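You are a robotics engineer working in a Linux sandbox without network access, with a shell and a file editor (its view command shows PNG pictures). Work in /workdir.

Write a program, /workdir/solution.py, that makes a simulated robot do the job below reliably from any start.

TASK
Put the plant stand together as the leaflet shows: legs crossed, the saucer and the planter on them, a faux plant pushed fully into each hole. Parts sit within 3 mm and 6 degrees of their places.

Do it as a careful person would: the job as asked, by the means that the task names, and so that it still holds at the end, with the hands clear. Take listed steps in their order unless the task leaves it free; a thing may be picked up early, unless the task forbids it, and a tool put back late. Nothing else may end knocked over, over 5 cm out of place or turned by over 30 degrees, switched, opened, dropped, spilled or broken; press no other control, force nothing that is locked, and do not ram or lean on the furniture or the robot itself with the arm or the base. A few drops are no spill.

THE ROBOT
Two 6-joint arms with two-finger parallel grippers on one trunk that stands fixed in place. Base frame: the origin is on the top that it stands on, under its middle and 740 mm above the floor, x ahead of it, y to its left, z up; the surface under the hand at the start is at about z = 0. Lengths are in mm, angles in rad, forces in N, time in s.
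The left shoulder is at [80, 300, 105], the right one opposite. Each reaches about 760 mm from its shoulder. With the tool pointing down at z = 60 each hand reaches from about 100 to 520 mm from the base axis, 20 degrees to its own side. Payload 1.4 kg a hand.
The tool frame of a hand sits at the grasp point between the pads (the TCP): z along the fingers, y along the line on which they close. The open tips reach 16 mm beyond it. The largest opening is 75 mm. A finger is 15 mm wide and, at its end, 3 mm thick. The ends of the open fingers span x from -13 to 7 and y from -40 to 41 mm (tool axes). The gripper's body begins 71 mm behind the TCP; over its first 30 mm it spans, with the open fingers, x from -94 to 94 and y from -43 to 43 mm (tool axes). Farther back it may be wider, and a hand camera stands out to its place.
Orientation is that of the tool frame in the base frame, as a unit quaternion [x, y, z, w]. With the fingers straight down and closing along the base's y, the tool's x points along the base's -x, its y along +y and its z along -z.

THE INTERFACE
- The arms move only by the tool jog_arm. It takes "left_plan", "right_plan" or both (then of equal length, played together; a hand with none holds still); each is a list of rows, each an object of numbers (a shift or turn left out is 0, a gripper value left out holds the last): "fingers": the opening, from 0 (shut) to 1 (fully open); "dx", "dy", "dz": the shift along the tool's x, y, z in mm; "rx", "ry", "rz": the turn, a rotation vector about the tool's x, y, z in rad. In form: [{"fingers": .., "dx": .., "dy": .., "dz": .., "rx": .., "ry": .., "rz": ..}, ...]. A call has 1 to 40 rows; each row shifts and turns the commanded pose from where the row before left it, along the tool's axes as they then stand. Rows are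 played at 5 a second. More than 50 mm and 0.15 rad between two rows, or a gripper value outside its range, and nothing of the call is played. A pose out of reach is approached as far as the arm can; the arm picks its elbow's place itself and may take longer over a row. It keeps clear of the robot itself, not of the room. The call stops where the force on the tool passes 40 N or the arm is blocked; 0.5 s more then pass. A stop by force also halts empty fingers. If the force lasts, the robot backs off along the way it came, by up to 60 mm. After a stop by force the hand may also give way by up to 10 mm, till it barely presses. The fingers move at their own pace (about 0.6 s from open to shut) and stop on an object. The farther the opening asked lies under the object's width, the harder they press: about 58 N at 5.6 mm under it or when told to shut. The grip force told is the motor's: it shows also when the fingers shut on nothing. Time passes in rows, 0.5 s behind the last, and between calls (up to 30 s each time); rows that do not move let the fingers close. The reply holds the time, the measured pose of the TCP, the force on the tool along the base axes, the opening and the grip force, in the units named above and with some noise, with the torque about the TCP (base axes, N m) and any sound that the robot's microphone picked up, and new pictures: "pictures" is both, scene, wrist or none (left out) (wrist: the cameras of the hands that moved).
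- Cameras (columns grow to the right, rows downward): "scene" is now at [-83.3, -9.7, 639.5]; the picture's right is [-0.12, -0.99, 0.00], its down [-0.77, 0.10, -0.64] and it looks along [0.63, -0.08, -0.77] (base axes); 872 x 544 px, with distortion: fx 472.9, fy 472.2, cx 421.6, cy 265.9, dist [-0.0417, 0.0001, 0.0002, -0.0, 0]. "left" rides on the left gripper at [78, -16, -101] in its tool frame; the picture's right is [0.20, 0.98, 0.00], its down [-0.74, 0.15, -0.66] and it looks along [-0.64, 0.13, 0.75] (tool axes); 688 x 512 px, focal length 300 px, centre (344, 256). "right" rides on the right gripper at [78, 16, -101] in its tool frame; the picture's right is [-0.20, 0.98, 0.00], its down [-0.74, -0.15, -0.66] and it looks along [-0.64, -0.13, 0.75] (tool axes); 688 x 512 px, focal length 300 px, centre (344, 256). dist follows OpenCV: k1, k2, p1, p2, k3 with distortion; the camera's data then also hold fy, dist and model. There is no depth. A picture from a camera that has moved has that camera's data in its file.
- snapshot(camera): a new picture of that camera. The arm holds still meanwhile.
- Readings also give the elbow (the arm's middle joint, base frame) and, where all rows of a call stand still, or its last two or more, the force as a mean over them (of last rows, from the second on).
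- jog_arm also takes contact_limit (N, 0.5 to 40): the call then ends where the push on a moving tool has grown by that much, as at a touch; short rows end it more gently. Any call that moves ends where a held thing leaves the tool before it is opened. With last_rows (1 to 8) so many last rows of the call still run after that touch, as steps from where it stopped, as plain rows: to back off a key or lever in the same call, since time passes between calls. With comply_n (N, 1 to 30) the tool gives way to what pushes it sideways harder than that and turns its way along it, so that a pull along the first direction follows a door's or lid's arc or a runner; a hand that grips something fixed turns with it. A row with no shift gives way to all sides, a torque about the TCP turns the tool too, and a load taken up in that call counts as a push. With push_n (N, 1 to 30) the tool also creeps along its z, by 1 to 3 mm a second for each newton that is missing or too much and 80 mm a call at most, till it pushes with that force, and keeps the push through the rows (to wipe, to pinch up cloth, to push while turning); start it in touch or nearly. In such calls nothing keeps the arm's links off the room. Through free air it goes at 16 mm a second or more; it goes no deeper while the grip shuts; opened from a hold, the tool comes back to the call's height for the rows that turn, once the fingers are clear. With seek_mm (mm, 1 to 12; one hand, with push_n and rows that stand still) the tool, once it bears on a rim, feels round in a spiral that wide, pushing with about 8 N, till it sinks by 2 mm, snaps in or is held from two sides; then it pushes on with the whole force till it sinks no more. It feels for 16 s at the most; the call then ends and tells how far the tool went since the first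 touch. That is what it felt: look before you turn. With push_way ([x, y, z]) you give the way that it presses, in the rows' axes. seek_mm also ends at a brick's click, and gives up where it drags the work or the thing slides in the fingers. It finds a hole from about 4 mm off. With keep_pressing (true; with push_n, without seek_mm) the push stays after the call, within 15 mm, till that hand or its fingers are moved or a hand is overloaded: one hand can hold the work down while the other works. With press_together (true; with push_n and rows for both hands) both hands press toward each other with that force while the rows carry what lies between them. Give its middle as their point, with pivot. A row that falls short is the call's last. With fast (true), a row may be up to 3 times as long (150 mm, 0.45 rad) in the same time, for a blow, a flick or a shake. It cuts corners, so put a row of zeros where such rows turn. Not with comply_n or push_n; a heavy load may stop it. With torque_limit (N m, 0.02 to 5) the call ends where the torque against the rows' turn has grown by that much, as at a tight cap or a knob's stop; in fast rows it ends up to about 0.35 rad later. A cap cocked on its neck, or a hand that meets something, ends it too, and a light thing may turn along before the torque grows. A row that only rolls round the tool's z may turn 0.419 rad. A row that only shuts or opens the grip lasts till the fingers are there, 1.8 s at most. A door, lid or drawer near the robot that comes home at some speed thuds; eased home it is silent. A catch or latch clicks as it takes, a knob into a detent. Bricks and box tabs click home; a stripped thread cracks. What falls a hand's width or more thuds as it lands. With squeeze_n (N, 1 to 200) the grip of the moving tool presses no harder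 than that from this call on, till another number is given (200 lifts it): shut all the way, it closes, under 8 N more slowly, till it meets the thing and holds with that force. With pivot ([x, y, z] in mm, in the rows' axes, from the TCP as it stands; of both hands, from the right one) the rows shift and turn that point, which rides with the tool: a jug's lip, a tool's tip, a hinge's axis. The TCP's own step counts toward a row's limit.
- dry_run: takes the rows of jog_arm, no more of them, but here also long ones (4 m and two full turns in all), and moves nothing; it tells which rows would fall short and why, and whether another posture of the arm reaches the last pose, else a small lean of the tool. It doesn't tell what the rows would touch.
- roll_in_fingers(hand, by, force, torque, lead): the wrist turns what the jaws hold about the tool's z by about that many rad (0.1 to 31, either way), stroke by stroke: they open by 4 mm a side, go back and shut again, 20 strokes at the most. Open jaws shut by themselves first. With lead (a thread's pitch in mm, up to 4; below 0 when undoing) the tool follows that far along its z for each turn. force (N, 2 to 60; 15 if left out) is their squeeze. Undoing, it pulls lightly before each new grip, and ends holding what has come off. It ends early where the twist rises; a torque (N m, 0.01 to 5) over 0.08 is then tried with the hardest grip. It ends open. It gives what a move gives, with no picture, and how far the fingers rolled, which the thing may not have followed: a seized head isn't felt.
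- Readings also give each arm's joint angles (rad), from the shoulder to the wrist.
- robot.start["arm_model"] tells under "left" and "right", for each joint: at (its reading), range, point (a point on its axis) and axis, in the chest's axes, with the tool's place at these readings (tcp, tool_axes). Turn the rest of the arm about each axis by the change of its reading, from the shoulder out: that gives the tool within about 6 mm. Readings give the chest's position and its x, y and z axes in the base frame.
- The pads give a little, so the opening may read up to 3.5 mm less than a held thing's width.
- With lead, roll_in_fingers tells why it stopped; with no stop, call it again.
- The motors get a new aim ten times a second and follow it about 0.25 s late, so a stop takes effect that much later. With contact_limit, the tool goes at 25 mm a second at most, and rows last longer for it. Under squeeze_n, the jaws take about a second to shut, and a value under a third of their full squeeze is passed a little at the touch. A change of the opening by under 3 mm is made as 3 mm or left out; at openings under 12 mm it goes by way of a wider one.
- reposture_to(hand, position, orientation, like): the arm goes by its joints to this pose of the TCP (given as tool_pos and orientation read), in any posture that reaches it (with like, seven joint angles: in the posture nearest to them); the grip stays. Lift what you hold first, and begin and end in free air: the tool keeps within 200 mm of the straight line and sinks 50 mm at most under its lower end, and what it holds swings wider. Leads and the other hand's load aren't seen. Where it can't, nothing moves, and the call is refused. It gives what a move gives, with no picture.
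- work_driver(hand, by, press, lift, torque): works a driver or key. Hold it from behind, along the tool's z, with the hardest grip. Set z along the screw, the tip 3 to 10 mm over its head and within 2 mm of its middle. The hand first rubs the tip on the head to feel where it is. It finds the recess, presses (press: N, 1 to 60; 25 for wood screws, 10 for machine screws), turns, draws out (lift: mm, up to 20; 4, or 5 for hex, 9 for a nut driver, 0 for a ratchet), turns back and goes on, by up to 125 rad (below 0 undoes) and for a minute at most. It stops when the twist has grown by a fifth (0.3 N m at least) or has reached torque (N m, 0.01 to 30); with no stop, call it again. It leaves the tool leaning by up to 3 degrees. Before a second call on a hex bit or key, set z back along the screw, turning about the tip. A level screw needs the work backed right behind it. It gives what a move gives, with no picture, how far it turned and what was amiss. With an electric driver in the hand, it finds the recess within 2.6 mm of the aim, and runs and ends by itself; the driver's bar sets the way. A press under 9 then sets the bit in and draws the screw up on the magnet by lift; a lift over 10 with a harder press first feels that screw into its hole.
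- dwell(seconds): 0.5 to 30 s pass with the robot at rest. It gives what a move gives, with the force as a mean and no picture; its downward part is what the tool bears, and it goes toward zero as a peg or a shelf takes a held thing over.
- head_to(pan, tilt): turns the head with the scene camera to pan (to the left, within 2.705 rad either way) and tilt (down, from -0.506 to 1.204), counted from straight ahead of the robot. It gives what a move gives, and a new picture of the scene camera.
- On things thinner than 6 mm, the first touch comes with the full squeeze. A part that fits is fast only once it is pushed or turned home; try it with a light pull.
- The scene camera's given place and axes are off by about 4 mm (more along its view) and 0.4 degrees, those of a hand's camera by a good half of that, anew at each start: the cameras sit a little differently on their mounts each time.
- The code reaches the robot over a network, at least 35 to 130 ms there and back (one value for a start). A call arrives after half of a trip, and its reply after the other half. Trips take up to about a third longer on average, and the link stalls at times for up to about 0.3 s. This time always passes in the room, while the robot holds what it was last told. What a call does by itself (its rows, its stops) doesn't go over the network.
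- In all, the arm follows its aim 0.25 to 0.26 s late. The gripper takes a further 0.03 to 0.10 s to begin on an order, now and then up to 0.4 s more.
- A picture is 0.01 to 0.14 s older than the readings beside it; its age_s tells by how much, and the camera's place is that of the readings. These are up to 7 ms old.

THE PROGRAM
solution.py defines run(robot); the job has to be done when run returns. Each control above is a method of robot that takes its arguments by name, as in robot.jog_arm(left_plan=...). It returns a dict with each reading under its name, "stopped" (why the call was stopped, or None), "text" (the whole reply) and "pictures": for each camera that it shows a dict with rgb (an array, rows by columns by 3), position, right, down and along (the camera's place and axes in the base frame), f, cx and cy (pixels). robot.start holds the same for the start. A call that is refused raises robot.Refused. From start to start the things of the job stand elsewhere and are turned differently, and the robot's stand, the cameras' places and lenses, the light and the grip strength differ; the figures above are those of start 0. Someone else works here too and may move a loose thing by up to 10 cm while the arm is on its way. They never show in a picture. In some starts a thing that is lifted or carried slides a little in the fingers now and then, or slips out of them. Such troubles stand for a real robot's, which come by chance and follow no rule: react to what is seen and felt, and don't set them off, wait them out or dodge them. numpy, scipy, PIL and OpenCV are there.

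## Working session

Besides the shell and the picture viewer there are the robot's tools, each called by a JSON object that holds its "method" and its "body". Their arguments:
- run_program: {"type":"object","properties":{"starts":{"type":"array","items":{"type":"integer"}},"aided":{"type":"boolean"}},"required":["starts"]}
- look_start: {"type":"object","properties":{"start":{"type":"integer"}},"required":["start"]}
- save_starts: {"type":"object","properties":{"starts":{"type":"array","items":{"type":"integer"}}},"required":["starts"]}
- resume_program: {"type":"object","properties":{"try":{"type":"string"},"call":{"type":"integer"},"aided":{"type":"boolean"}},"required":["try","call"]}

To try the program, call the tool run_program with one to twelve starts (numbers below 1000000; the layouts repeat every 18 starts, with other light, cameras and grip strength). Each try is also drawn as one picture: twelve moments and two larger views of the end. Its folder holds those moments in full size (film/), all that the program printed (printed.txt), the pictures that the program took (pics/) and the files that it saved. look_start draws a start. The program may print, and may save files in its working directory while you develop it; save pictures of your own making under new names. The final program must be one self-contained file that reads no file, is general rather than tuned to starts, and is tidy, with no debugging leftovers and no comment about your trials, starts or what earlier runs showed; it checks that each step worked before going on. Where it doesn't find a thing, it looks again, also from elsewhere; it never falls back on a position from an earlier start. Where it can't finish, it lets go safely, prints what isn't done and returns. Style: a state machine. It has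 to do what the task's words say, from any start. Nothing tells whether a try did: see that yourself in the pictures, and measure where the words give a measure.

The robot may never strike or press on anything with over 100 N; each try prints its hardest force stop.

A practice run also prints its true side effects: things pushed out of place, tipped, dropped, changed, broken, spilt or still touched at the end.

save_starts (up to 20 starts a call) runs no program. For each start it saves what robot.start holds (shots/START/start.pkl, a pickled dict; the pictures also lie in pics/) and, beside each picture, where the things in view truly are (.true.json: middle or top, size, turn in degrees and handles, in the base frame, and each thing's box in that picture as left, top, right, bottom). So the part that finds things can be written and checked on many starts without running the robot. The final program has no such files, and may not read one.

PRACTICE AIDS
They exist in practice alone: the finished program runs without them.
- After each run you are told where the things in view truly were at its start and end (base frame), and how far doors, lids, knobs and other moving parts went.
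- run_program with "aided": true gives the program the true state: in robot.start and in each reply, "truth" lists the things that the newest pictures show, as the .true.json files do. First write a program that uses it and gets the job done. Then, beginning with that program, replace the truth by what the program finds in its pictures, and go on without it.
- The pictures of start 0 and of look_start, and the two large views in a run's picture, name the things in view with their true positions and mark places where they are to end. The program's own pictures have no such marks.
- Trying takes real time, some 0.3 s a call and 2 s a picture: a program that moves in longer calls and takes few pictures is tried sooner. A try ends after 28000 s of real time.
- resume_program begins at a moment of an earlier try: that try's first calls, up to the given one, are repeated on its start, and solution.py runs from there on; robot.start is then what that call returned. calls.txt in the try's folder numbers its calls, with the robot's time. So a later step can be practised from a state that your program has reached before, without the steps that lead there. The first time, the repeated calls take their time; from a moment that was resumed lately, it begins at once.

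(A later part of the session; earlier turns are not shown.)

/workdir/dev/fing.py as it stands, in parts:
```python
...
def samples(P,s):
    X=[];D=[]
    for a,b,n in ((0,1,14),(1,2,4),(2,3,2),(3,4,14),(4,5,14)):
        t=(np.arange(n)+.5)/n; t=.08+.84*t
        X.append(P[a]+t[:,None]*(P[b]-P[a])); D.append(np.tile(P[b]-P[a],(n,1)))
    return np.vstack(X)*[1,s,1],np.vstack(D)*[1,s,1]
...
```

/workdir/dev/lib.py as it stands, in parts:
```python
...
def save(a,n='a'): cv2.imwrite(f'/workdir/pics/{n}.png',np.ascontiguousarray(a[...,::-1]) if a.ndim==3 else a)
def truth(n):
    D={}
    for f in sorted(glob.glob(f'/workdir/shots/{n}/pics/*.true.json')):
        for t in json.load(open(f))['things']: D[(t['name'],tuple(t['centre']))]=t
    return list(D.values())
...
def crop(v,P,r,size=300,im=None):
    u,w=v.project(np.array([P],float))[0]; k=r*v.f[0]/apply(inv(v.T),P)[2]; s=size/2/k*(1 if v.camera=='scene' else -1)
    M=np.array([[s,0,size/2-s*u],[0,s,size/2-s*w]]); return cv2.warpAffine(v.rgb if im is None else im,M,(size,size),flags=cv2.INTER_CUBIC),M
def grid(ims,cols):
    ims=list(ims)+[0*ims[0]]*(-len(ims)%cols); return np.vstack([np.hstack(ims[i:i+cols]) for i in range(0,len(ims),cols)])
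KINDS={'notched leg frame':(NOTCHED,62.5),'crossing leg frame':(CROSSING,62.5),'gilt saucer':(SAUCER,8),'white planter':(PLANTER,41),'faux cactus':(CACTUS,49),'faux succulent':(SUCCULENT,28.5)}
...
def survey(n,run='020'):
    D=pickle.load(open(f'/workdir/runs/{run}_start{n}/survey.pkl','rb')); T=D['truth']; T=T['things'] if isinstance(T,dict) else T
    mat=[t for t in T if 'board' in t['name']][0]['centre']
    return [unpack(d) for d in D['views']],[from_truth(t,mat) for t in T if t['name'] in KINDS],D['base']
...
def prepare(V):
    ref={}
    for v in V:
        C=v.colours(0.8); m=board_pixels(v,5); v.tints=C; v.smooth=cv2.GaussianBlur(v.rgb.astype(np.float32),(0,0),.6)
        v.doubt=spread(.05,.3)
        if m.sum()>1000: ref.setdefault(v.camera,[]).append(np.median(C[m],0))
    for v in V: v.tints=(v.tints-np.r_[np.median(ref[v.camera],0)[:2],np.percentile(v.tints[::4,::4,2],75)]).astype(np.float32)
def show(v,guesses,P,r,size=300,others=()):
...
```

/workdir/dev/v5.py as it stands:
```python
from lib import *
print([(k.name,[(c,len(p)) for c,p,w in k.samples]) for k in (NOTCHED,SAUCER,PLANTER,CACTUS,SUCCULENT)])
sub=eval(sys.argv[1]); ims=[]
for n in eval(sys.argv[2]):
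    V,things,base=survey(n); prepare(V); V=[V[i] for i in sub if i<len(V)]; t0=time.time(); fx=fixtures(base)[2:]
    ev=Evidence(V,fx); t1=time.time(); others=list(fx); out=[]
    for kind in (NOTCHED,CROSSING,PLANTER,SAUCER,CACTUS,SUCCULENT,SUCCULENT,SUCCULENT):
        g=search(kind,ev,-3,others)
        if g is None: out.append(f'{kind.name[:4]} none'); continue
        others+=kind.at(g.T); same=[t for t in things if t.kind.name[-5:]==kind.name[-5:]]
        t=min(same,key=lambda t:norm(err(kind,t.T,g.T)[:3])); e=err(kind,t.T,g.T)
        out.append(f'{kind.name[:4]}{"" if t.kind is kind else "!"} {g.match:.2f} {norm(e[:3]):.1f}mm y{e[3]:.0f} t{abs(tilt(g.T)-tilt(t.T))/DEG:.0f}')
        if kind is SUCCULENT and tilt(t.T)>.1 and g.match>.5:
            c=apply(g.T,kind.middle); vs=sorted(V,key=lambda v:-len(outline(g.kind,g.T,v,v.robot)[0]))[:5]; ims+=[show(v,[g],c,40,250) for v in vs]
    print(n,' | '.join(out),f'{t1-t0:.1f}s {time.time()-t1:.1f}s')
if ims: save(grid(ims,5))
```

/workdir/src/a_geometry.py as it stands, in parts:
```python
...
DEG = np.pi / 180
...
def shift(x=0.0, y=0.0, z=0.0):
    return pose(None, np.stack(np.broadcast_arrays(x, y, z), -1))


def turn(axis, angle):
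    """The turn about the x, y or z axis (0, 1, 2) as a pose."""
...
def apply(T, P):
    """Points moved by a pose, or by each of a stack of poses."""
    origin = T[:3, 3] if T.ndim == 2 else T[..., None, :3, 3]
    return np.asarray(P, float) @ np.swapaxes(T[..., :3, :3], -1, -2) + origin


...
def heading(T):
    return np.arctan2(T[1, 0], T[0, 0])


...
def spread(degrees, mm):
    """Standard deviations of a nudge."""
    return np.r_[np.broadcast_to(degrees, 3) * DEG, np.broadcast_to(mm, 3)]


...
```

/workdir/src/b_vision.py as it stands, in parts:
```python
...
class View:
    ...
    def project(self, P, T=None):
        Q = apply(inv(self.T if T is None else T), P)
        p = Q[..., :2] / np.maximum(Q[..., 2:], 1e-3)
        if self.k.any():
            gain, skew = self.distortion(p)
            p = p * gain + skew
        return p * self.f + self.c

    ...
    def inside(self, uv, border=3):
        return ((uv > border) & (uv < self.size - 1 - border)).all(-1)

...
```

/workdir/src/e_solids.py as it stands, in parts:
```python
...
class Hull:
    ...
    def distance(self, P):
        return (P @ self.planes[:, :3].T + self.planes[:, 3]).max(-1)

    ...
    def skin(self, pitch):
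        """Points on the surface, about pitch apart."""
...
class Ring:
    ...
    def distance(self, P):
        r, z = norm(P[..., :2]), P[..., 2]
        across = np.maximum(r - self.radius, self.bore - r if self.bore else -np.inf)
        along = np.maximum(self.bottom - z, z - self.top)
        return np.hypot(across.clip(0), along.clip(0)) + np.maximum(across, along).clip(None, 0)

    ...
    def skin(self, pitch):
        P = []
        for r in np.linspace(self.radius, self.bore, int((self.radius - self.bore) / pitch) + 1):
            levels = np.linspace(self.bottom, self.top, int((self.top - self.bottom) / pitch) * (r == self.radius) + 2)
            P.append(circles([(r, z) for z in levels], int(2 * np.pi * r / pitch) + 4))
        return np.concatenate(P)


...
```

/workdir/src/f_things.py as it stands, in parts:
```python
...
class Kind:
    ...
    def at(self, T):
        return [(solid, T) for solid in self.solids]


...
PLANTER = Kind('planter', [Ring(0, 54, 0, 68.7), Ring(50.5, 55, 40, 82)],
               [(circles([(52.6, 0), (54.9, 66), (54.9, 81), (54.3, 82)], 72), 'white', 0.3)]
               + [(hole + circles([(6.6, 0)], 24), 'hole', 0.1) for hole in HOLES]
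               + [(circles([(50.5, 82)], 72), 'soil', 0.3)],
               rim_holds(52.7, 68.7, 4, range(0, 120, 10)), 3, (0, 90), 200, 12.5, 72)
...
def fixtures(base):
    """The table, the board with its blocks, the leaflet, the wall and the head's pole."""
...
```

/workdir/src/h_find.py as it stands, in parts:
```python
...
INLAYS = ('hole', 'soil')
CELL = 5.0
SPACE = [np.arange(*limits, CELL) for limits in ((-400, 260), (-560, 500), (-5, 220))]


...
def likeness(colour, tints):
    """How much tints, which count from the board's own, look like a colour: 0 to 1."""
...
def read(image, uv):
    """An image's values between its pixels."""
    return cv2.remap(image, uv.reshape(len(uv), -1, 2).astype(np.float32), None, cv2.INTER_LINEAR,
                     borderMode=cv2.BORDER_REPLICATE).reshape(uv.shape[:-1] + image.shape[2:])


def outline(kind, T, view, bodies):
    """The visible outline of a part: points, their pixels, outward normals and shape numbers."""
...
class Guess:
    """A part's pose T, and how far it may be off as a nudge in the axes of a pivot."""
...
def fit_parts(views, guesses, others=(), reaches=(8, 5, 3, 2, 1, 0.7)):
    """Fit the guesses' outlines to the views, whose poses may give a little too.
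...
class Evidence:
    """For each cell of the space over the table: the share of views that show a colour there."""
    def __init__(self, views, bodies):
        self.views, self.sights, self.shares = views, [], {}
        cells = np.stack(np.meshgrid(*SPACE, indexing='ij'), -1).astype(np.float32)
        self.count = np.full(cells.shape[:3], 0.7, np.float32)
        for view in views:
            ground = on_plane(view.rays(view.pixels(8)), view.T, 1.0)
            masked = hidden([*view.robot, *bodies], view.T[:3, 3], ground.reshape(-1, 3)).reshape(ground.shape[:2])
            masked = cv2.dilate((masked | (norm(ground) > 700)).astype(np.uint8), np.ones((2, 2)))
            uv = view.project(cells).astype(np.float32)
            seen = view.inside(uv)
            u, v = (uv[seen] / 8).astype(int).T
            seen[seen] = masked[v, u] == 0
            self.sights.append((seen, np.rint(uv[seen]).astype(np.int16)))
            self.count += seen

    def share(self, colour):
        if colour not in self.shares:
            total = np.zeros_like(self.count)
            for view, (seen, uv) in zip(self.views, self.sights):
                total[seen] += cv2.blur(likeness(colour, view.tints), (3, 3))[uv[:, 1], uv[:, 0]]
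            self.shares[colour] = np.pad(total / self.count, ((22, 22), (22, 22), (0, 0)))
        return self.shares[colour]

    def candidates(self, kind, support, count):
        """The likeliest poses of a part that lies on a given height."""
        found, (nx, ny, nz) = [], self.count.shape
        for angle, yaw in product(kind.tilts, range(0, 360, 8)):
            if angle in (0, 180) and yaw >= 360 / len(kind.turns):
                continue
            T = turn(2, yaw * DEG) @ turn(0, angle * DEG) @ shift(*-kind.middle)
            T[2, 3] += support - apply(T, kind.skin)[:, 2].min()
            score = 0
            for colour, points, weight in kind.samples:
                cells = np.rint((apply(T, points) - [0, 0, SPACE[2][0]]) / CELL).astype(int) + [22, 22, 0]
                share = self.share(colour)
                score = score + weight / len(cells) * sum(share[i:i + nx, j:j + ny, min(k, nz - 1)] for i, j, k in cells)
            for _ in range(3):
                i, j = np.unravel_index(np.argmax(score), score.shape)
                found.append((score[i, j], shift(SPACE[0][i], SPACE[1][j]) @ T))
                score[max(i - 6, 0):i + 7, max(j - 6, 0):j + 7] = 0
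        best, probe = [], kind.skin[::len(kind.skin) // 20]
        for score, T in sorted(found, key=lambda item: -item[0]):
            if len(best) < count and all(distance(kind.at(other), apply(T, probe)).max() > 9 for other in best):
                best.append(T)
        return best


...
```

View /workdir/start0/pics/000_scene.png

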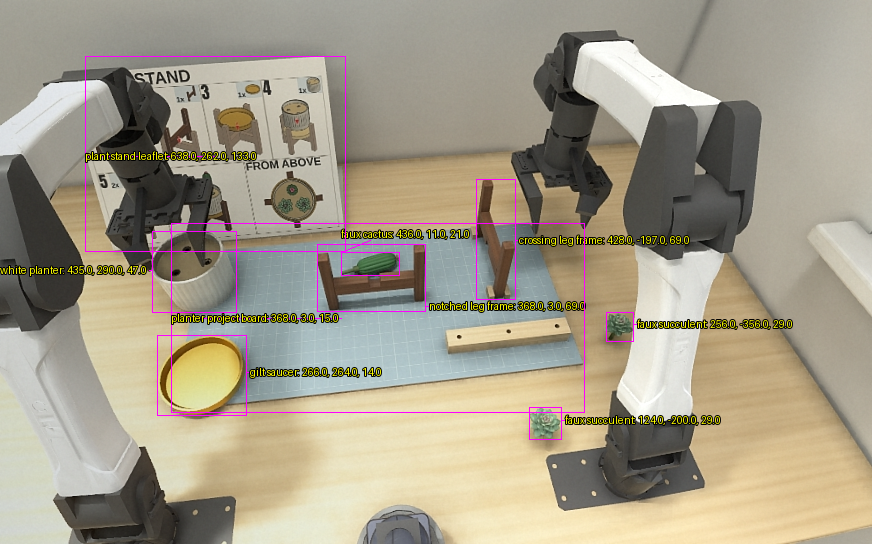

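```bash
cd /workdir/dev; cat > t5.py <<'EOF'
from lib import *
for n in range(18):
    T=truth(n); mat=[t for t in T if 'board' in t['name']][0]['centre']
    seen=[]
    for t in T:
        if t['name'] in KINDS: seen.append(f"{t['name'].split()[-1 if 'leg' not in t['name'] else 0][:4]}({t['centre'][0]-mat[0]:.0f},{t['centre'][1]-mat[1]:.0f},{t['centre'][2]:.0f};y{t['yaw']:.0f} t{t['tilt']:.0f})")
    print(n,mat[:2],' '.join(sorted(seen)))
EOF
python t5.py; ls ../runs/019_start11 ../runs/019_start11/film; cat ../runs/019_start11/printed.txt | cut -c1-260 | head -80
```

```text
0 [368.0, 3.0] cact(68,8,21;y13 t90) cros(60,-200,69;y0 t0) notc(0,0,69;y-90 t0) plan(67,287,47;y170 t0) sauc(-102,261,14;y158 t0) succ(-112,-359,29;y55 t0) succ(-244,-203,29;y85 t0)
1 [368.0, 103.0] cact(138,-135,21;y-53 t90) cros(60,-200,69;y0 t0) notc(0,0,69;y-90 t0) plan(81,256,47;y60 t0) sauc(-125,219,14;y142 t0) succ(-211,-299,29;y52 t0) succ(-265,-191,29;y-120 t0)
2 [368.0, 103.0] cact(87,37,21;y173 t90) cros(60,-200,69;y0 t0) notc(0,0,69;y-90 t0) plan(66,269,47;y-95 t0) sauc(-115,243,14;y144 t0) succ(-202,-236,29;y-34 t0) succ(-92,-384,29;y11 t0)
3 [368.0, 103.0] cact(102,-159,21;y130 t90) cros(60,-200,69;y0 t0) notc(0,0,69;y-90 t0) plan(77,295,47;y51 t0) sauc(-107,234,14;y4 t0) succ(-152,-332,29;y-108 t0) succ(-172,-228,29;y-53 t0)
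4 [368.0, 103.0] cact(-108,128,21;y125 t90) cros(60,-200,69;y0 t0) notc(0,0,69;y-90 t0) plan(84,198,47;y-134 t0) sauc(-91,246,14;y62 t0) succ(-146,-180,35;y-109 t0) succ(-202,-273,28;y143 t167)
5 [368.0, 203.0] cact(112,33,21;y-106 t90) cros(60,-200,69;y0 t0) notc(0,0,69;y-90 t0) plan(74,269,47;y41 t0) sauc(-121,171,14;y-134 t0) succ(-235,-212,28;y-122 t167) succ(-250,-291,29;y88 t0)
6 [368.0, 103.0] cact(-11,-119,21;y115 t90) cros(60,-200,69;y0 t0) notc(0,0,69;y-90 t0) plan(89,113,47;y101 t0) sauc(-79,218,14;y72 t0) succ(-203,-183,29;y83 t0) succ(-223,-309,29;y110 t0)
7 [368.0, -97.0] cact(-49,-1,21;y36 t90) cros(60,-200,69;y0 t0) notc(0,0,69;y-90 t0) plan(80,215,47;y-90 t0) sauc(-90,204,14;y38 t0) succ(-143,-227,35;y83 t0)
8 [318.0, 53.0] cact(-98,41,21;y54 t90) cros(60,-200,69;y0 t0) notc(0,0,69;y-90 t0) plan(80,215,47;y-90 t0) sauc(-80,175,14;y-90 t0) succ(-170,-231,27;y50 t124) succ(-97,-306,29;y91 t0)
9 [368.0, -97.0] cact(117,67,21;y-109 t90) cros(60,-200,69;y0 t0) notc(0,0,69;y-90 t0) plan(55,205,47;y178 t0) sauc(-102,180,14;y128 t0) succ(-184,-182,29;y-130 t0) succ(-218,-348,29;y3 t0)
10 [368.0, 103.0] cact(143,-48,21;y-24 t90) cros(60,-200,69;y0 t0) notc(0,0,69;y-90 t0) plan(84,275,47;y36 t0) sauc(-80,175,14;y-90 t0) succ(-125,-246,35;y-53 t0) succ(-299,-196,28;y105 t167)
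11 [368.0, 3.0] cact(104,-17,21;y23 t90) cros(60,-200,69;y0 t0) notc(0,0,69;y-90 t0) plan(80,215,47;y-90 t0) sauc(-120,173,14;y81 t0) succ(-125,-384,29;y49 t0) succ(-245,-177,29;y106 t0)
12 [368.0, 103.0] cact(36,-138,21;y-121 t90) cros(60,-200,69;y0 t0) notc(0,0,69;y-90 t0) plan(80,232,47;y113 t0) sauc(-109,188,14;y15 t0) succ(-249,-209,29;y144 t0) succ(-97,-370,29;y58 t0)
13 [368.0, 103.0] cact(-61,5,21;y-16 t90) cros(60,-200,69;y0 t0) notc(0,0,69;y-90 t0) plan(65,228,47;y89 t0) sauc(-79,251,14;y75 t0) succ(-224,-262,29;y-74 t0) succ(-258,-176,29;y-101 t0)
14 [368.0, 103.0] cact(49,-88,21;y120 t90) cros(60,-200,69;y0 t0) notc(0,0,69;y-90 t0) plan(80,256,47;y-118 t0) sauc(-97,186,14;y-109 t0) succ(-113,-388,29;y53 t0) succ(-190,-270,29;y-23 t0)
15 [368.0, 53.0] cact(95,-16,21;y125 t90) cros(60,-200,69;y0 t0) notc(0,0,69;y-90 t0) plan(71,252,47;y135 t0) sauc(-124,185,14;y-96 t0) succ(-141,-306,29;y-180 t0) succ(-214,-209,29;y-64 t0)
16 [368.0, 103.0] cact(-84,-25,21;y48 t90) cros(60,-200,69;y0 t0) notc(0,0,69;y-90 t0) plan(78,288,47;y-105 t0) sauc(-88,229,14;y-119 t0) succ(-137,-284,35;y25 t0) succ(-160,-187,29;y-144 t0)
17 [368.0, 103.0] cact(61,7,21;y146 t90) cros(60,-200,69;y0 t0) notc(0,0,69;y-90 t0) plan(80,215,47;y-90 t0) sauc(-60,215,14;y-175 t0) succ(-189,-319,29;y-75 t0) succ(-233,-210,29;y-140 t0)
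../runs/019_start11:
calls.txt
film
film.png
log.pkl
pics
printed.txt
solution.py

../runs/019_start11/film:
00_0s.png
01_52s.png
02_106s.png
03_140s.png
04_191s.png
05_258s.png
06_324s.png
07_369s.png
08_420s.png
09_447s.png
10_498s.png
11_532s.png
left crossing leg frame feasible 3 16 3 best 96 0.02338294430817131
right crossing leg frame feasible 24 19 11 best 95 0.016010803626375414
grasp right [ -12.1 -200.   109.5] z [ 0.87 -0.   -0.5 ] y [0. 1. 0.] goal [-72.1   0.  109.5] [ 0.87 -0.   -0.5 ]
hover [('crossing', 60.0, -200.0, 63.0, 0.0, 0), ('notched', 0.0, 0.0, 63.0, -90.0, 0)]
at grasp [ 0.01 -0.11 -0.11 -0.34  0.42 -0.22]
width 15.6 55.6 [-0.   -0.    0.01 -0.13  0.27  0.01]
lifted [('crossing', 57.0, -201.0, 105.0, 0.0, 1), ('notched', 0.0, 0.0, 63.0, -90.0, 0)]
   model [  56.37 -202.44  105.25] 15.6
above [('crossing', 1.0, -3.0, 91.0, 0.0, 1), ('notched', 0.0, 0.0, 63.0, -90.0, 0)]
settled [-1.52 -0.5   1.08  0.07  0.09  0.11]
settled [('crossing', 1.0, -2.0, 93.0, -1.0, 2), ('notched', 0.0, 0.0, 63.0, -90.0, 0)]
   model [ 0.02 -1.38 93.54] 15.6
down [-0.25 -1.5   0.07  2.8  -1.37 14.82] [-3.   2.4  5.9]
down [('crossing', 3.0, -2.0, 76.0, 0.0, 1), ('notched', 3.0, 0.0, 63.0, -90.0, 2)]
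released [('crossing', 0.0, 1.0, 63.0, 1.0, 0), ('notched', 0.0, 1.0, 63.0, -90.0, 1)]
left saucer feasible 16 7 7 best 4 0.6105594973727597
right saucer feasible 16 7 7 best 13 0.6677105009149145
grasp left [-175.29  192.21   21.69] z [-0.08 -0.33 -0.94] y [ 0.97 -0.24  0.  ] goal [-44.95 -37.5   86.69] [ 0.24 -0.24 -0.94]
hover [('gilt', -120.0, 173.0, 8.0, 81.0, 0), ('notched', 0.0, 1.0, 63.0, -90.0, 1)]
at grasp [-0.06  0.01 -0.32  0.01 -0.45  0.78]
width 6.1 55.1 [-0.22 -0.33 -0.13  0.65 -1.05  0.68]
lifted [('gilt', -123.0, 175.0, 57.0, 82.0, 1), ('notched', 0.0, 1.0, 63.0, -90.0, 0)]
   model [-121.48  174.4    57.12] 6.1
above [('gilt', -3.0, 2.0, 141.0, 141.0, 1), ('notched', 0.0, 1.0, 63.0, -90.0, 0)]
settled [-0.6   0.04  1.3   0.44 -0.18  0.01]
settled [('gilt', -1.0, 0.0, 137.0, 140.0, 1), ('notched', 0.0, 1.0, 63.0, -90.0, 0)]
   model [ -0.29   0.25 138.76] 6.1
down [ 0.05 -0.53 -0.83  2.04 -0.56  1.82] [ 1.8 -1.4  4. ]
down [('gilt', 0.0, -1.0, 74.0, 140.0, 0), ('notched', 1.0, 0.0, 63.0, -89.0, 0)]
released [('gilt', 0.0, -1.0, 74.0, 140.0, 0), ('notched', 0.0, 0.0, 63.0, -89.0, 0)]
left planter feasible 135 57 57 best 109 0.40324044824165506
right planter feasible 4 58 4 best 63 0.5373564726842903
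grasp left [ 99.68 264.49  87.59] z [ 0.43 -0.25 -0.87] y [0.5  0.87 0.  ] goal [ 19.68  49.49 155.59] [ 0.43 -0.25 -0.87]
hover [('white', 80.0, 215.0, 41.0, -90.0, 0), ('notched', 0.0, 0.0, 63.0, -89.0, 0)]
at grasp [-1.45  0.25 -0.61 -0.26  0.42 -0.47]
width 3.8 55.1 [0.   0.   0.   0.1  0.   0.09]
lifted [('white', 77.0, 217.0, 90.0, -93.0, 1), ('notched', 1.0, 0.0, 63.0, -89.0, 0)]
   model [ 79.   215.53  89.59] 3.8
above [('white', -7.0, 6.0, 126.0, -94.0, 1), ('notched', 0.0, 0.0, 63.0, -89.0, 0)]
settled [-0.51 -0.83 -0.18  1.44 -0.23 -0.37]
settled [('white', -2.0, 1.0, 129.0, -93.0, 1), ('notched', 0.0, 0.0, 63.0, -89.0, 0)]
   model [ -0.54  -0.02 128.46] 3.8
down [-0.25 -0.01  0.25 -0.92  0.76  2.33] [0.2 0.2 0.3]
down [('white', -3.0, 2.0, 111.0, -93.0, 1), ('notched', 0.0, 0.0, 63.0, -89.0, 0)]
released [('white', -2.0, 2.0, 111.0, -93.0, 0), ('notched', 0.0, 0.0, 63.0, -89.0, 0)]
left succulent feasible 8 6 4 best 19 1.1348421354200913
right succulent feasible 9 4 0 best 0 inf
grasp left [-244.9  -175.64   36.76] z [-0.02 -0.34 -0.94] y [ 1.   -0.07  0.  ] goal [-14.8   24.7  158.26] [ 0.26 -0.22 -0.94]
hover [('faux', -245.0, -177.0, 23.0, 106.0, 0), ('notched', 0.0, 0.0, 63.0, -89.0, 0)]
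at grasp [ 0.04  0.72 -0.16 -0.34 -0.32 -0.03]
width 42.2 16.1 [ 0.1   0.08 -0.01  0.42 -0.07  0.25]
lifted [('faux', -243.0, -179.0, 81.0, 106.0, 2), ('faux', -125.0, -384.0, 23.0, 49.0, 0), ('notched', 0.0, 0.0, 63.0, -89.0, 0)]
   model [-244.   -179.72   79.91] 42.2
above [('faux', -16.0, 25.0, 177.0, 159.0, 2), ('faux', -125.0, -384.0, 23.0, 49.0, 0), ('notched', 0.0, 0.0, 63.0, -89.0, 0)]
settled [-0.56 -0.23  0.61  0.11 -0.24  0.55]
settled [('faux', -13.0, 24.0, 173.0, 155.0, 1), ('faux', -125.0, -384.0, 23.0, 49.0, 0), ('notched', 0.0, 0.0, 63.0, -89.0, 0)]
   model [-13.57  23.76 171.59] 41.8
down [ 0.38  0.09 -0.52 -0.32  1.43 -0.82] [ 4.1 -3.4  2.9]
down [('faux', -14.0, 25.0, 145.0, 155.0, 1), ('faux', -125.0, -384.0, 23.0, 49.0, 0), ('notched', 0.0, 0.0, 63.0, -89.0, 0)]
push 4 [-0.22  1.22 -0.56] 0.3186495611876742 [-0.98, 0.72, 0.93] 41.8
push 8 [-0.31  0.9  -0.27] 0.3529356632087819 [-3.14, 2.35, 2.27] 41.8
push 12 [-0.65 -0.01  0.02] 0.2777014252556266 [-0.24, 0.78, 8.71] 41.8
push 16 [-0.57 -0.04  0.4 ] 0.50186859370186 [-2.34, 2.98, 10.05] 41.8
push 20 [-0.74  0.61  0.51] 0.4250611207375448 [-0.77, 1.6, 15.17] 41.8
push 24 [-1.78  0.83  0.41] 0.6495408120708176 [-0.54, 1.0, 19.2] 41.8
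pushed [('faux', -14.0, 25.0, 145.0, 154.0, 0), ('faux', -125.0, -384.0, 23.0, 49.0, 0), ('notched', 0.0, 0.0, 63.0, -89.0, 0)]
released [('faux', -14.0, 27.0, 145.0, 154.0, 0), ('faux', -125.0, -384.0, 23.0, 49.0, 0), ('notched', 0.0, 0.0, 63.0, -89.0, 0)]
left succulent feasible 0 1 0 best 0 inf
right succulent feasible 11 6 4 best 19 1.1027718469704475
grasp right [-125.66 -382.8    36.76] z [ 0.17 -0.3  -0.94] y [0.87 0.48 0.  ] goal [-14.63 -24.86 158.26] [ 0.22  0.26 -0.94]
hover [('faux', -14.0, 27.0, 145.0, 154.0, 0), ('faux', -125.0, -384.0, 23.0, 49.0, 0), ('notched', 0.0, 0.0, 63.0, -89.0, 0)]
at grasp [ 0.31  0.33 -0.05 -0.77 -0.37  0.23]
width 41.8 16.5 [-0.11  0.06  0.01  0.14  0.08  0.21]
lifted [('faux', -14.0, 27.0, 145.0, 154.0, 0), ('faux', -121.0, -384.0, 73.0, 48.0, 0), ('notched', 0.0, 0.0, 63.0, -89.0, 0)]
   model [-122.42 -385.13   72.85] 41.8
above [('faux', -14.0, 27.0, 145.0, 154.0, 0), ('faux', -15.0, -24.0, 167.0, 152.0, 0), ('notched', 0.0, 0.0, 63.0, -89.0, 0)]
settled [ 0.37 -0.53  0.24 -0.46 -0.13  0.04]
settled [('faux', -14.0, 27.0, 145.0, 154.0, 0), ('faux', -15.0, -24.0, 169.0, 152.0, 1), ('notched', 0.0, 0.0, 63.0, -89.0, 0)]
   model [-13.2  -23.37 172.1 ] 41.4
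down [ 0.87 -0.43  0.08 -0.46  1.7   4.1 ] [1.1 0.2 1.4]
```

```bash
cd /workdir/dev; python - <<'EOF'
import re
p='../src/h_find.py'; s=open(p).read()
old=s[s.index("    def candidates(self, kind, support, count):"):]
new='''    def claim(self, bodies):
        """Take the room of parts that are found out of the search."""
        cells = np.stack(np.meshgrid(*SPACE, indexing='ij'), -1)
        self.free &= distance(bodies, cells, 6.0) > 3

    def candidates(self, kind, angle, support, count):
        """The likeliest poses of a part that lies at a given tilt on a given height."""
        found, (nx, ny, nz) = [], self.count.shape
        shares = {colour: np.pad(self.share(colour) * self.free, ((22, 22), (22, 22), (0, 0)))
                  for colour, _, _ in kind.samples}
        for yaw in np.arange(0, 360 / len(kind.turns) if angle in (0, 180) else 360, 8):
            T = turn(2, yaw * DEG) @ turn(0, angle * DEG) @ shift(*-kind.middle)
            T[2, 3] += support - apply(T, kind.skin)[:, 2].min()
            score = 0
            for colour, points, weight in kind.samples:
                cells = np.rint((apply(T, points) - [0, 0, SPACE[2][0]]) / CELL).astype(int) + [22, 22, 0]
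                score = score + weight / len(cells) * sum(shares[colour][i:i + nx, j:j + ny, min(k, nz - 1)]
                                                          for i, j, k in cells)
            for _ in range(count):
                i, j = np.unravel_index(np.argmax(score), score.shape)
                found.append((score[i, j], shift(SPACE[0][i], SPACE[1][j]) @ T))
                score[max(i - 4, 0):i + 5, max(j - 4, 0):j + 5] = 0
        best, probe = [], kind.skin[::len(kind.skin) // 20]
        for score, T in sorted(found, key=lambda item: -item[0]):
            if len(best) < count and all(distance(kind.at(other), apply(T, probe)).max() > 9 for _, other in best):
                best.append((score, T))
        return best


def search(kind, evidence, supports, others):
    """The best fitting guess for a part that lies on one of some heights, or None."""
    first, *rest = ([found for support in supports for found in evidence.candidates(kind, angle, support, 3)]
                    for angle in kind.tilts)
    ranked = lambda found: [T for _, T in sorted(found, key=lambda item: -item[0])]
    guesses = [Guess(kind, T, shift(*apply(T, kind.middle)), spread(12, 6))
               for T in ranked(first)[:2] + ranked(sum(rest, []))[:4]]
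    for guess in guesses:
        fit_parts(evidence.views, [guess], others, (8, 6, 4, 3, 2, 1))
    best = max(guesses, key=lambda guess: guess.match)
    return best if best.match > MATCH else None
'''
s=s.replace(old,new)
s=s.replace("            self.shares[colour] = np.pad(total / self.count, ((22, 22), (22, 22), (0, 0)))","            self.shares[colour] = total / self.count")
s=s.replace("        self.count = np.full(cells.shape[:3], 0.7, np.float32)\n","        self.count = np.full(cells.shape[:3], 0.7, np.float32)\n        self.free = np.ones(cells.shape[:3], bool)\n")
s=s.replace("CELL = 5.0\n","CELL = 5.0\nMATCH = 0.48\n")
open(p,'w').write(s)
p='v5.py'; s=open(p).read()
s=s.replace("search(kind,ev,-3,others)","search(kind,ev,[-3],others)").replace("others+=kind.at(g.T);","others+=kind.at(g.T); ev.claim(kind.at(g.T));")
open(p,'w').write(s)
EOF
(python v5.py "range(17)" "STARTS[:6]" > o1.txt 2>&1 &) ; python v5.py "range(17)" "STARTS[6:]" > o2.txt 2>&1; sleep 15; cat o1.txt o2.txt
```

```text
[('notched leg frame', [('wood', 164)]), ('saucer', [('gold', 16)]), ('planter', [('white', 44), ('hole', 3)]), ('cactus', [('cactus', 52), ('stem', 20)]), ('succulent', [('succulent', 16), ('stem', 20)])]
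0 notc 0.93 0.3mm y0 t0 | cros 0.95 0.3mm y0 t0 | plan 0.85 0.5mm y0 t1 | sauc 0.71 0.4mm y0 t1 | cact 0.87 0.7mm y0 t0 | succ 0.89 1.4mm y-0 t1 | succ 0.89 0.9mm y0 t1 | succ 0.83 1.1mm y0 t0 2.1s 59.2s
2 notc 0.96 0.5mm y0 t0 | cros 0.93 0.5mm y0 t0 | plan 0.65 0.4mm y-0 t1 | sauc 0.85 0.5mm y0 t1 | cact 0.90 0.8mm y-0 t1 | succ 0.87 1.5mm y0 t1 | succ 0.81 1.7mm y-0 t1 | succ 0.87 1.3mm y0 t1 3.4s 56.4s
3 notc 0.95 0.3mm y0 t0 | cros 0.94 0.4mm y0 t0 | plan 0.64 0.5mm y0 t1 | sauc 0.85 0.3mm y-0 t1 | cact 0.82 1.0mm y0 t0 | succ 0.91 0.8mm y0 t1 | succ 0.87 0.6mm y0 t1 | succ 0.84 0.8mm y0 t0 3.2s 45.4s
4 notc 0.96 0.5mm y0 t0 | cros 0.94 0.4mm y0 t0 | plan 0.70 0.3mm y-0 t1 | sauc 0.79 0.6mm y-0 t2 | cact 0.93 0.9mm y0 t0 | succ 0.88 1.1mm y0 t1 | succ 0.82 1.4mm y-0 t0 | succ 0.85 1.1mm y-0 t1 2.3s 54.1s
5 notc 0.97 0.4mm y0 t0 | cros 0.96 0.4mm y0 t0 | plan none | sauc 0.75 0.5mm y-0 t2 | cact 0.84 0.7mm y0 t0 | succ 0.92 1.2mm y-0 t1 | succ 0.90 3.0mm y-0 t8 | succ 0.76 19.8mm y0 t155 2.4s 48.4s
6 notc 0.93 0.5mm y-0 t0 | cros 0.94 0.4mm y0 t0 | plan 0.83 0.3mm y0 t1 | sauc 0.83 0.4mm y-0 t1 | cact 0.91 0.9mm y0 t0 | succ 0.83 0.9mm y-0 t0 | succ 0.81 0.8mm y0 t1 | succ 0.74 1.0mm y-0 t1 3.4s 35.1s
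[('notched leg frame', [('wood', 164)]), ('saucer', [('gold', 16)]), ('planter', [('white', 44), ('hole', 3)]), ('cactus', [('cactus', 52), ('stem', 20)]), ('succulent', [('succulent', 16), ('stem', 20)])]
7 notc 0.93 0.4mm y0 t0 | cros 0.95 0.6mm y0 t0 | plan 0.80 0.5mm y0 t1 | sauc 0.87 0.6mm y0 t0 | cact 0.93 1.0mm y-0 t0 | succ 0.90 0.7mm y-0 t1 | succ 0.81 0.7mm y0 t2 | succ 0.80 0.6mm y0 t1 1.9s 49.8s
8 notc 0.95 0.4mm y0 t0 | cros 0.96 0.4mm y0 t0 | plan 0.73 0.3mm y0 t1 | sauc 0.82 0.4mm y-0 t1 | cact 0.91 0.7mm y-0 t0 | succ 0.93 0.9mm y0 t0 | succ 0.90 0.8mm y-0 t2 | succ none 2.3s 45.6s
9 notc 0.94 0.4mm y0 t0 | cros 0.93 0.5mm y0 t0 | plan 0.86 0.5mm y-0 t1 | sauc 0.79 0.2mm y0 t1 | cact 0.86 0.8mm y0 t0 | succ 0.90 0.5mm y0 t2 | succ 0.84 1.1mm y0 t1 | succ 0.81 3.3mm y-0 t8 2.8s 43.0s
10 notc 0.96 0.4mm y0 t0 | cros 0.94 0.3mm y0 t0 | plan 0.68 0.2mm y-0 t1 | sauc 0.88 0.3mm y0 t0 | cact 0.89 0.7mm y0 t0 | succ 0.92 0.6mm y-0 t0 | succ 0.87 0.8mm y0 t1 | succ 0.84 0.6mm y0 t1 3.4s 50.8s
12 notc 0.95 0.4mm y0 t0 | cros 0.95 0.4mm y0 t0 | plan 0.74 0.1mm y-0 t1 | sauc 0.79 0.4mm y0 t1 | cact 0.87 0.7mm y0 t0 | succ 0.91 1.4mm y0 t0 | succ 0.89 1.2mm y0 t1 | succ 0.89 1.3mm y0 t0 2.3s 52.0s
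13 notc 0.94 0.4mm y-0 t0 | cros 0.96 0.3mm y0 t0 | plan 0.82 0.3mm y-0 t1 | sauc 0.78 0.2mm y0 t1 | cact 0.85 0.6mm y0 t0 | succ 0.89 0.9mm y-0 t1 | succ 0.86 1.1mm y0 t1 | succ 0.86 0.7mm y-0 t0 2.5s 50.2s
```

```bash
cd /workdir/dev; rm -f ../pics/a.png; cat > v6.py <<'EOF'
from lib import *
V,things,base=survey(5); prepare(V); fx=fixtures(base)[2:]
t=[t for t in things if t.kind is PLANTER][0]
ev=Evidence(V,fx)
print(t.T[:3,3],heading(t.T)/DEG)
for a in (0,90):
    for s,T in ev.candidates(PLANTER,a,-3,3): print(a,s,apply(T,PLANTER.middle),heading(T)/DEG)
g=Guess(PLANTER,t.T,shift(*apply(t.T,PLANTER.middle)),spread(12,6)); fit_parts(V,[g],fx,(8,6,4,3,2,1)); print(g.match,g.visible,g.x)
c=apply(t.T,PLANTER.middle); vs=sorted(V,key=lambda v:-len(outline(g.kind,g.T,v,v.robot)[0]))[:4]
ims=[show(v,[g],c,90,300) for v in vs]+[crop(v,c,90,300,np.repeat((likeness('white',v.tints)*255).astype(np.uint8)[...,None],3,2))[0] for v in vs]
save(grid(ims,4))
for v in vs:
    uv=v.project(apply(t.T,PLANTER.samples[0][1])); ok=v.inside(uv); print(v.camera,np.percentile(read(v.tints,uv[ok][:,None])[:,0],[20,50,80],axis=0).T.ravel())
EOF
python v6.py
```

```text
[ 74. 269.   0.] 131.0
0 0.86217886 [-100.  445.   38.] 48.0
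0 0.858555 [-160.  430.   38.] 96.0
0 0.8583336 [-140.  445.   38.] 40.0
90 0.89019567 [-250.    185.     51.98] -87.99999999999999
90 0.8899714 [-255.    285.     51.98] -104.0
90 0.8807468 [-255.    280.     51.98] -112.00000000000001
0.8046387154326494 1111 [ 0.01 -0.01 -0.    0.15  0.01  0.04]
left [ 0.12  0.18  0.2  -0.25 -0.24 -0.09 -0.29 -0.08  0.01]
left [ 0.1   0.2   0.2  -0.27 -0.26 -0.08 -0.33 -0.16 -0.06]
right [ 0.08  0.1   0.18 -0.25 -0.09 -0.07 -0.34 -0.22 -0.07]
left [ 0.1   0.12  0.19 -0.25 -0.11 -0.08 -0.34 -0.27 -0.08]
```

View /workdir/pics/a.png

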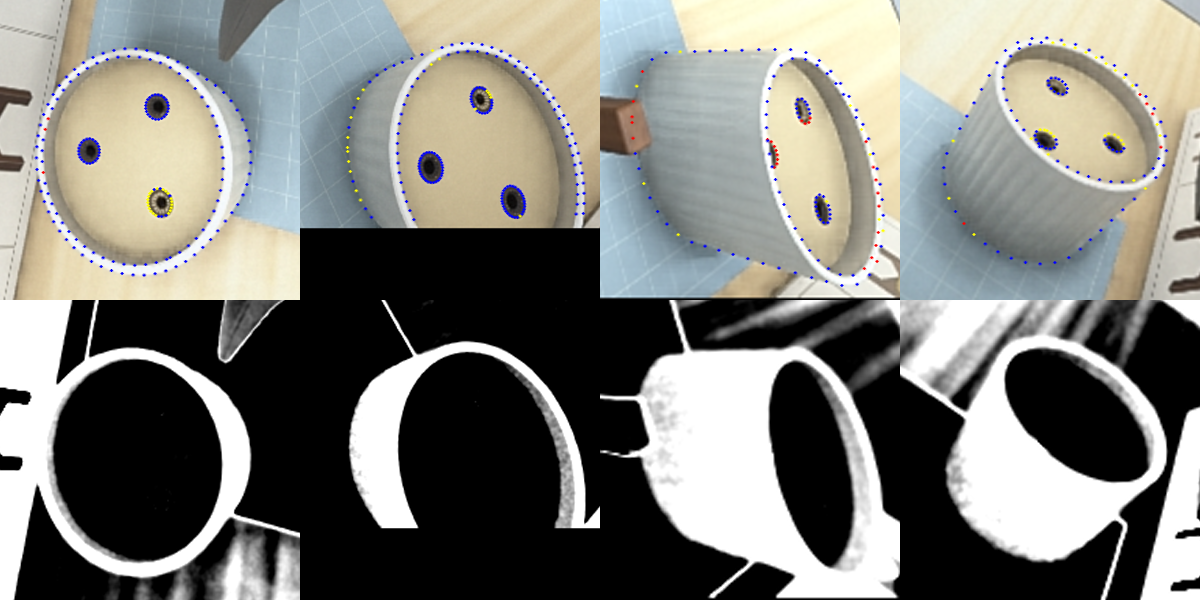

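```bash
cd /workdir/dev; python - <<'EOF'
p='../src/h_find.py'; s=open(p).read()
old=s[s.index("    def candidates(self, kind, angle, support, count):"):]
new='''    def candidates(self, kind, angles, supports, count):
        """The likeliest poses of a part that lies at one of some tilts on one of some heights."""
        found, (nx, ny, nz) = [], self.count.shape
        shares = {colour: np.pad(self.share(colour) * self.free, ((22, 22), (22, 22), (0, 0))).transpose(2, 0, 1).copy()
                  for colour, _, _ in kind.samples}
        for angle, support, yaw in product(angles, supports, range(0, 360, 8)):
            if angle in (0, 180) and yaw >= 360 / len(kind.turns):
                continue
            T = turn(2, yaw * DEG) @ turn(0, angle * DEG) @ shift(*-kind.middle)
            T[2, 3] += support - apply(T, kind.skin)[:, 2].min()
            score = 1
            for colour, points, weight in kind.samples:
                cells = np.rint((apply(T, points) - [0, 0, SPACE[2][0]]) / CELL).astype(int) + [22, 22, 0]
                total = sum(shares[colour][min(k, nz - 1), i:i + nx, j:j + ny] for i, j, k in cells)
                score = score * (total / len(cells) + 0.1)**weight
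            for _ in range(3):
                i, j = np.unravel_index(np.argmax(score), score.shape)
                found.append((score[i, j], shift(SPACE[0][i], SPACE[1][j]) @ T))
                score[max(i - 4, 0):i + 5, max(j - 4, 0):j + 5] = 0
        best, probe = [], kind.skin[::len(kind.skin) // 20]
        for _, T in sorted(found, key=lambda item: -item[0]):
            if len(best) < count and all(distance(kind.at(other), apply(T, probe)).max() > 9 for other in best):
                best.append(T)
        return best


def search(kind, evidence, supports, others):
    """The best fitting guess for a part that lies on one of some heights and not in others, or None."""
    guesses = []
    for angles, count in ((kind.tilts[:1], 2), (kind.tilts[1:], 4)):
        for T in evidence.candidates(kind, angles, supports, count):
            guess = Guess(kind, T, shift(*apply(T, kind.middle)), spread(12, 6))
            fit_parts(evidence.views, [guess], others, (8, 6, 4, 3, 2, 1))
            if guess.match > 0.75 and np.mean(distance(others, apply(guess.T, kind.skin)) < -1) < 0.1:
                return guess
            if guess.match > MATCH and np.mean(distance(others, apply(guess.T, kind.skin)) < -1) < 0.1:
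                guesses.append(guess)
    return max(guesses, key=lambda guess: guess.match, default=None)
'''
s=s.replace(old,new)
open(p,'w').write(s)
EOF
export OMP_NUM_THREADS=1 OPENBLAS_NUM_THREADS=1
(python v5.py "range(17)" "STARTS[:6]" > o1.txt 2>&1 &) ; python v5.py "range(17)" "STARTS[6:]" > o2.txt 2>&1; sleep 8; cat o1.txt o2.txt
```

```text
[('notched leg frame', [('wood', 164)]), ('saucer', [('gold', 16)]), ('planter', [('white', 44), ('hole', 3)]), ('cactus', [('cactus', 52), ('stem', 20)]), ('succulent', [('succulent', 16), ('stem', 20)])]
0 notc 0.93 0.3mm y0 t0 | cros 0.95 0.3mm y0 t0 | plan 0.85 0.5mm y0 t1 | sauc 0.71 0.4mm y0 t1 | cact 0.87 0.7mm y0 t0 | succ 0.89 1.4mm y-0 t1 | succ 0.89 0.9mm y0 t1 | succ 0.87 1.5mm y-0 t0 2.1s 4.3s
2 notc 0.96 0.5mm y0 t0 | cros 0.93 0.5mm y0 t0 | plan 0.65 0.4mm y-0 t1 | sauc 0.85 0.5mm y0 t1 | cact 0.90 0.8mm y-0 t1 | succ 0.87 1.5mm y0 t1 | succ 0.81 1.7mm y-0 t1 | succ 0.86 1.3mm y0 t0 2.1s 6.1s
3 notc 0.95 0.3mm y0 t0 | cros 0.94 0.4mm y0 t0 | plan 0.64 0.5mm y0 t1 | sauc 0.85 0.3mm y-0 t1 | cact 0.82 1.0mm y0 t0 | succ 0.87 0.6mm y0 t1 | succ 0.91 0.8mm y0 t1 | succ 0.84 0.8mm y0 t0 2.1s 5.7s
4 notc 0.96 0.5mm y0 t0 | cros 0.94 0.4mm y0 t0 | plan 0.70 0.3mm y-0 t1 | sauc 0.79 0.6mm y-0 t2 | cact 0.93 0.9mm y0 t0 | succ 0.82 1.4mm y-0 t0 | succ 0.87 1.1mm y-0 t0 | succ none 2.0s 8.4s
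5 notc 0.97 0.4mm y0 t0 | cros 0.96 0.4mm y0 t0 | plan 0.82 0.2mm y-0 t1 | sauc 0.75 0.5mm y-0 t2 | cact 0.83 0.7mm y0 t0 | succ 0.90 3.0mm y-0 t8 | succ 0.82 4.6mm y0 t20 | succ 0.53 11.0mm y-0 t141 2.0s 6.6s
6 notc 0.93 0.5mm y-0 t0 | cros 0.94 0.4mm y0 t0 | plan 0.83 0.3mm y0 t1 | sauc 0.83 0.4mm y0 t1 | cact 0.91 0.9mm y0 t0 | succ 0.83 0.9mm y-0 t0 | succ 0.81 0.8mm y0 t1 | succ 0.75 1.2mm y-0 t0 2.0s 4.1s
[('notched leg frame', [('wood', 164)]), ('saucer', [('gold', 16)]), ('planter', [('white', 44), ('hole', 3)]), ('cactus', [('cactus', 52), ('stem', 20)]), ('succulent', [('succulent', 16), ('stem', 20)])]
7 notc 0.93 0.4mm y0 t0 | cros 0.95 0.6mm y0 t0 | plan 0.80 0.5mm y0 t1 | sauc 0.87 0.6mm y0 t0 | cact 0.93 1.0mm y-0 t0 | succ 0.90 0.7mm y-0 t1 | succ 0.81 0.7mm y0 t2 | succ none 1.9s 5.5s
8 notc 0.95 0.4mm y0 t0 | cros 0.96 0.4mm y0 t0 | plan 0.73 0.3mm y0 t1 | sauc 0.82 0.4mm y-0 t1 | cact 0.91 0.7mm y-0 t0 | succ 0.90 0.8mm y-0 t2 | succ 0.91 0.9mm y0 t1 | succ none 1.9s 7.7s
9 notc 0.94 0.4mm y0 t0 | cros 0.93 0.5mm y0 t0 | plan 0.86 0.5mm y-0 t1 | sauc 0.79 0.2mm y0 t1 | cact 0.86 0.8mm y0 t0 | succ 0.90 0.5mm y0 t2 | succ 0.84 1.1mm y0 t1 | succ 0.80 0.2mm y0 t2 1.8s 4.0s
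10 notc 0.96 0.4mm y0 t0 | cros 0.94 0.3mm y0 t0 | plan 0.68 0.2mm y-0 t1 | sauc 0.88 0.3mm y0 t0 | cact 0.89 0.7mm y0 t0 | succ 0.92 0.6mm y-0 t0 | succ 0.87 0.8mm y0 t1 | succ 0.84 0.6mm y0 t1 2.0s 6.2s
12 notc 0.95 0.4mm y0 t0 | cros 0.95 0.4mm y0 t0 | plan 0.74 0.1mm y-0 t1 | sauc 0.79 0.4mm y0 t1 | cact 0.87 0.7mm y0 t0 | succ 0.88 0.8mm y0 t1 | succ 0.91 1.4mm y0 t0 | succ 0.90 1.7mm y0 t1 1.9s 5.5s
13 notc 0.94 0.4mm y-0 t0 | cros 0.96 0.3mm y0 t0 | plan 0.82 0.3mm y-0 t1 | sauc 0.78 0.2mm y0 t1 | cact 0.85 0.6mm y0 t0 | succ 0.89 0.9mm y-0 t1 | succ 0.86 0.7mm y-0 t0 | succ 0.87 1.2mm y0 t1 2.0s 4.0s
```

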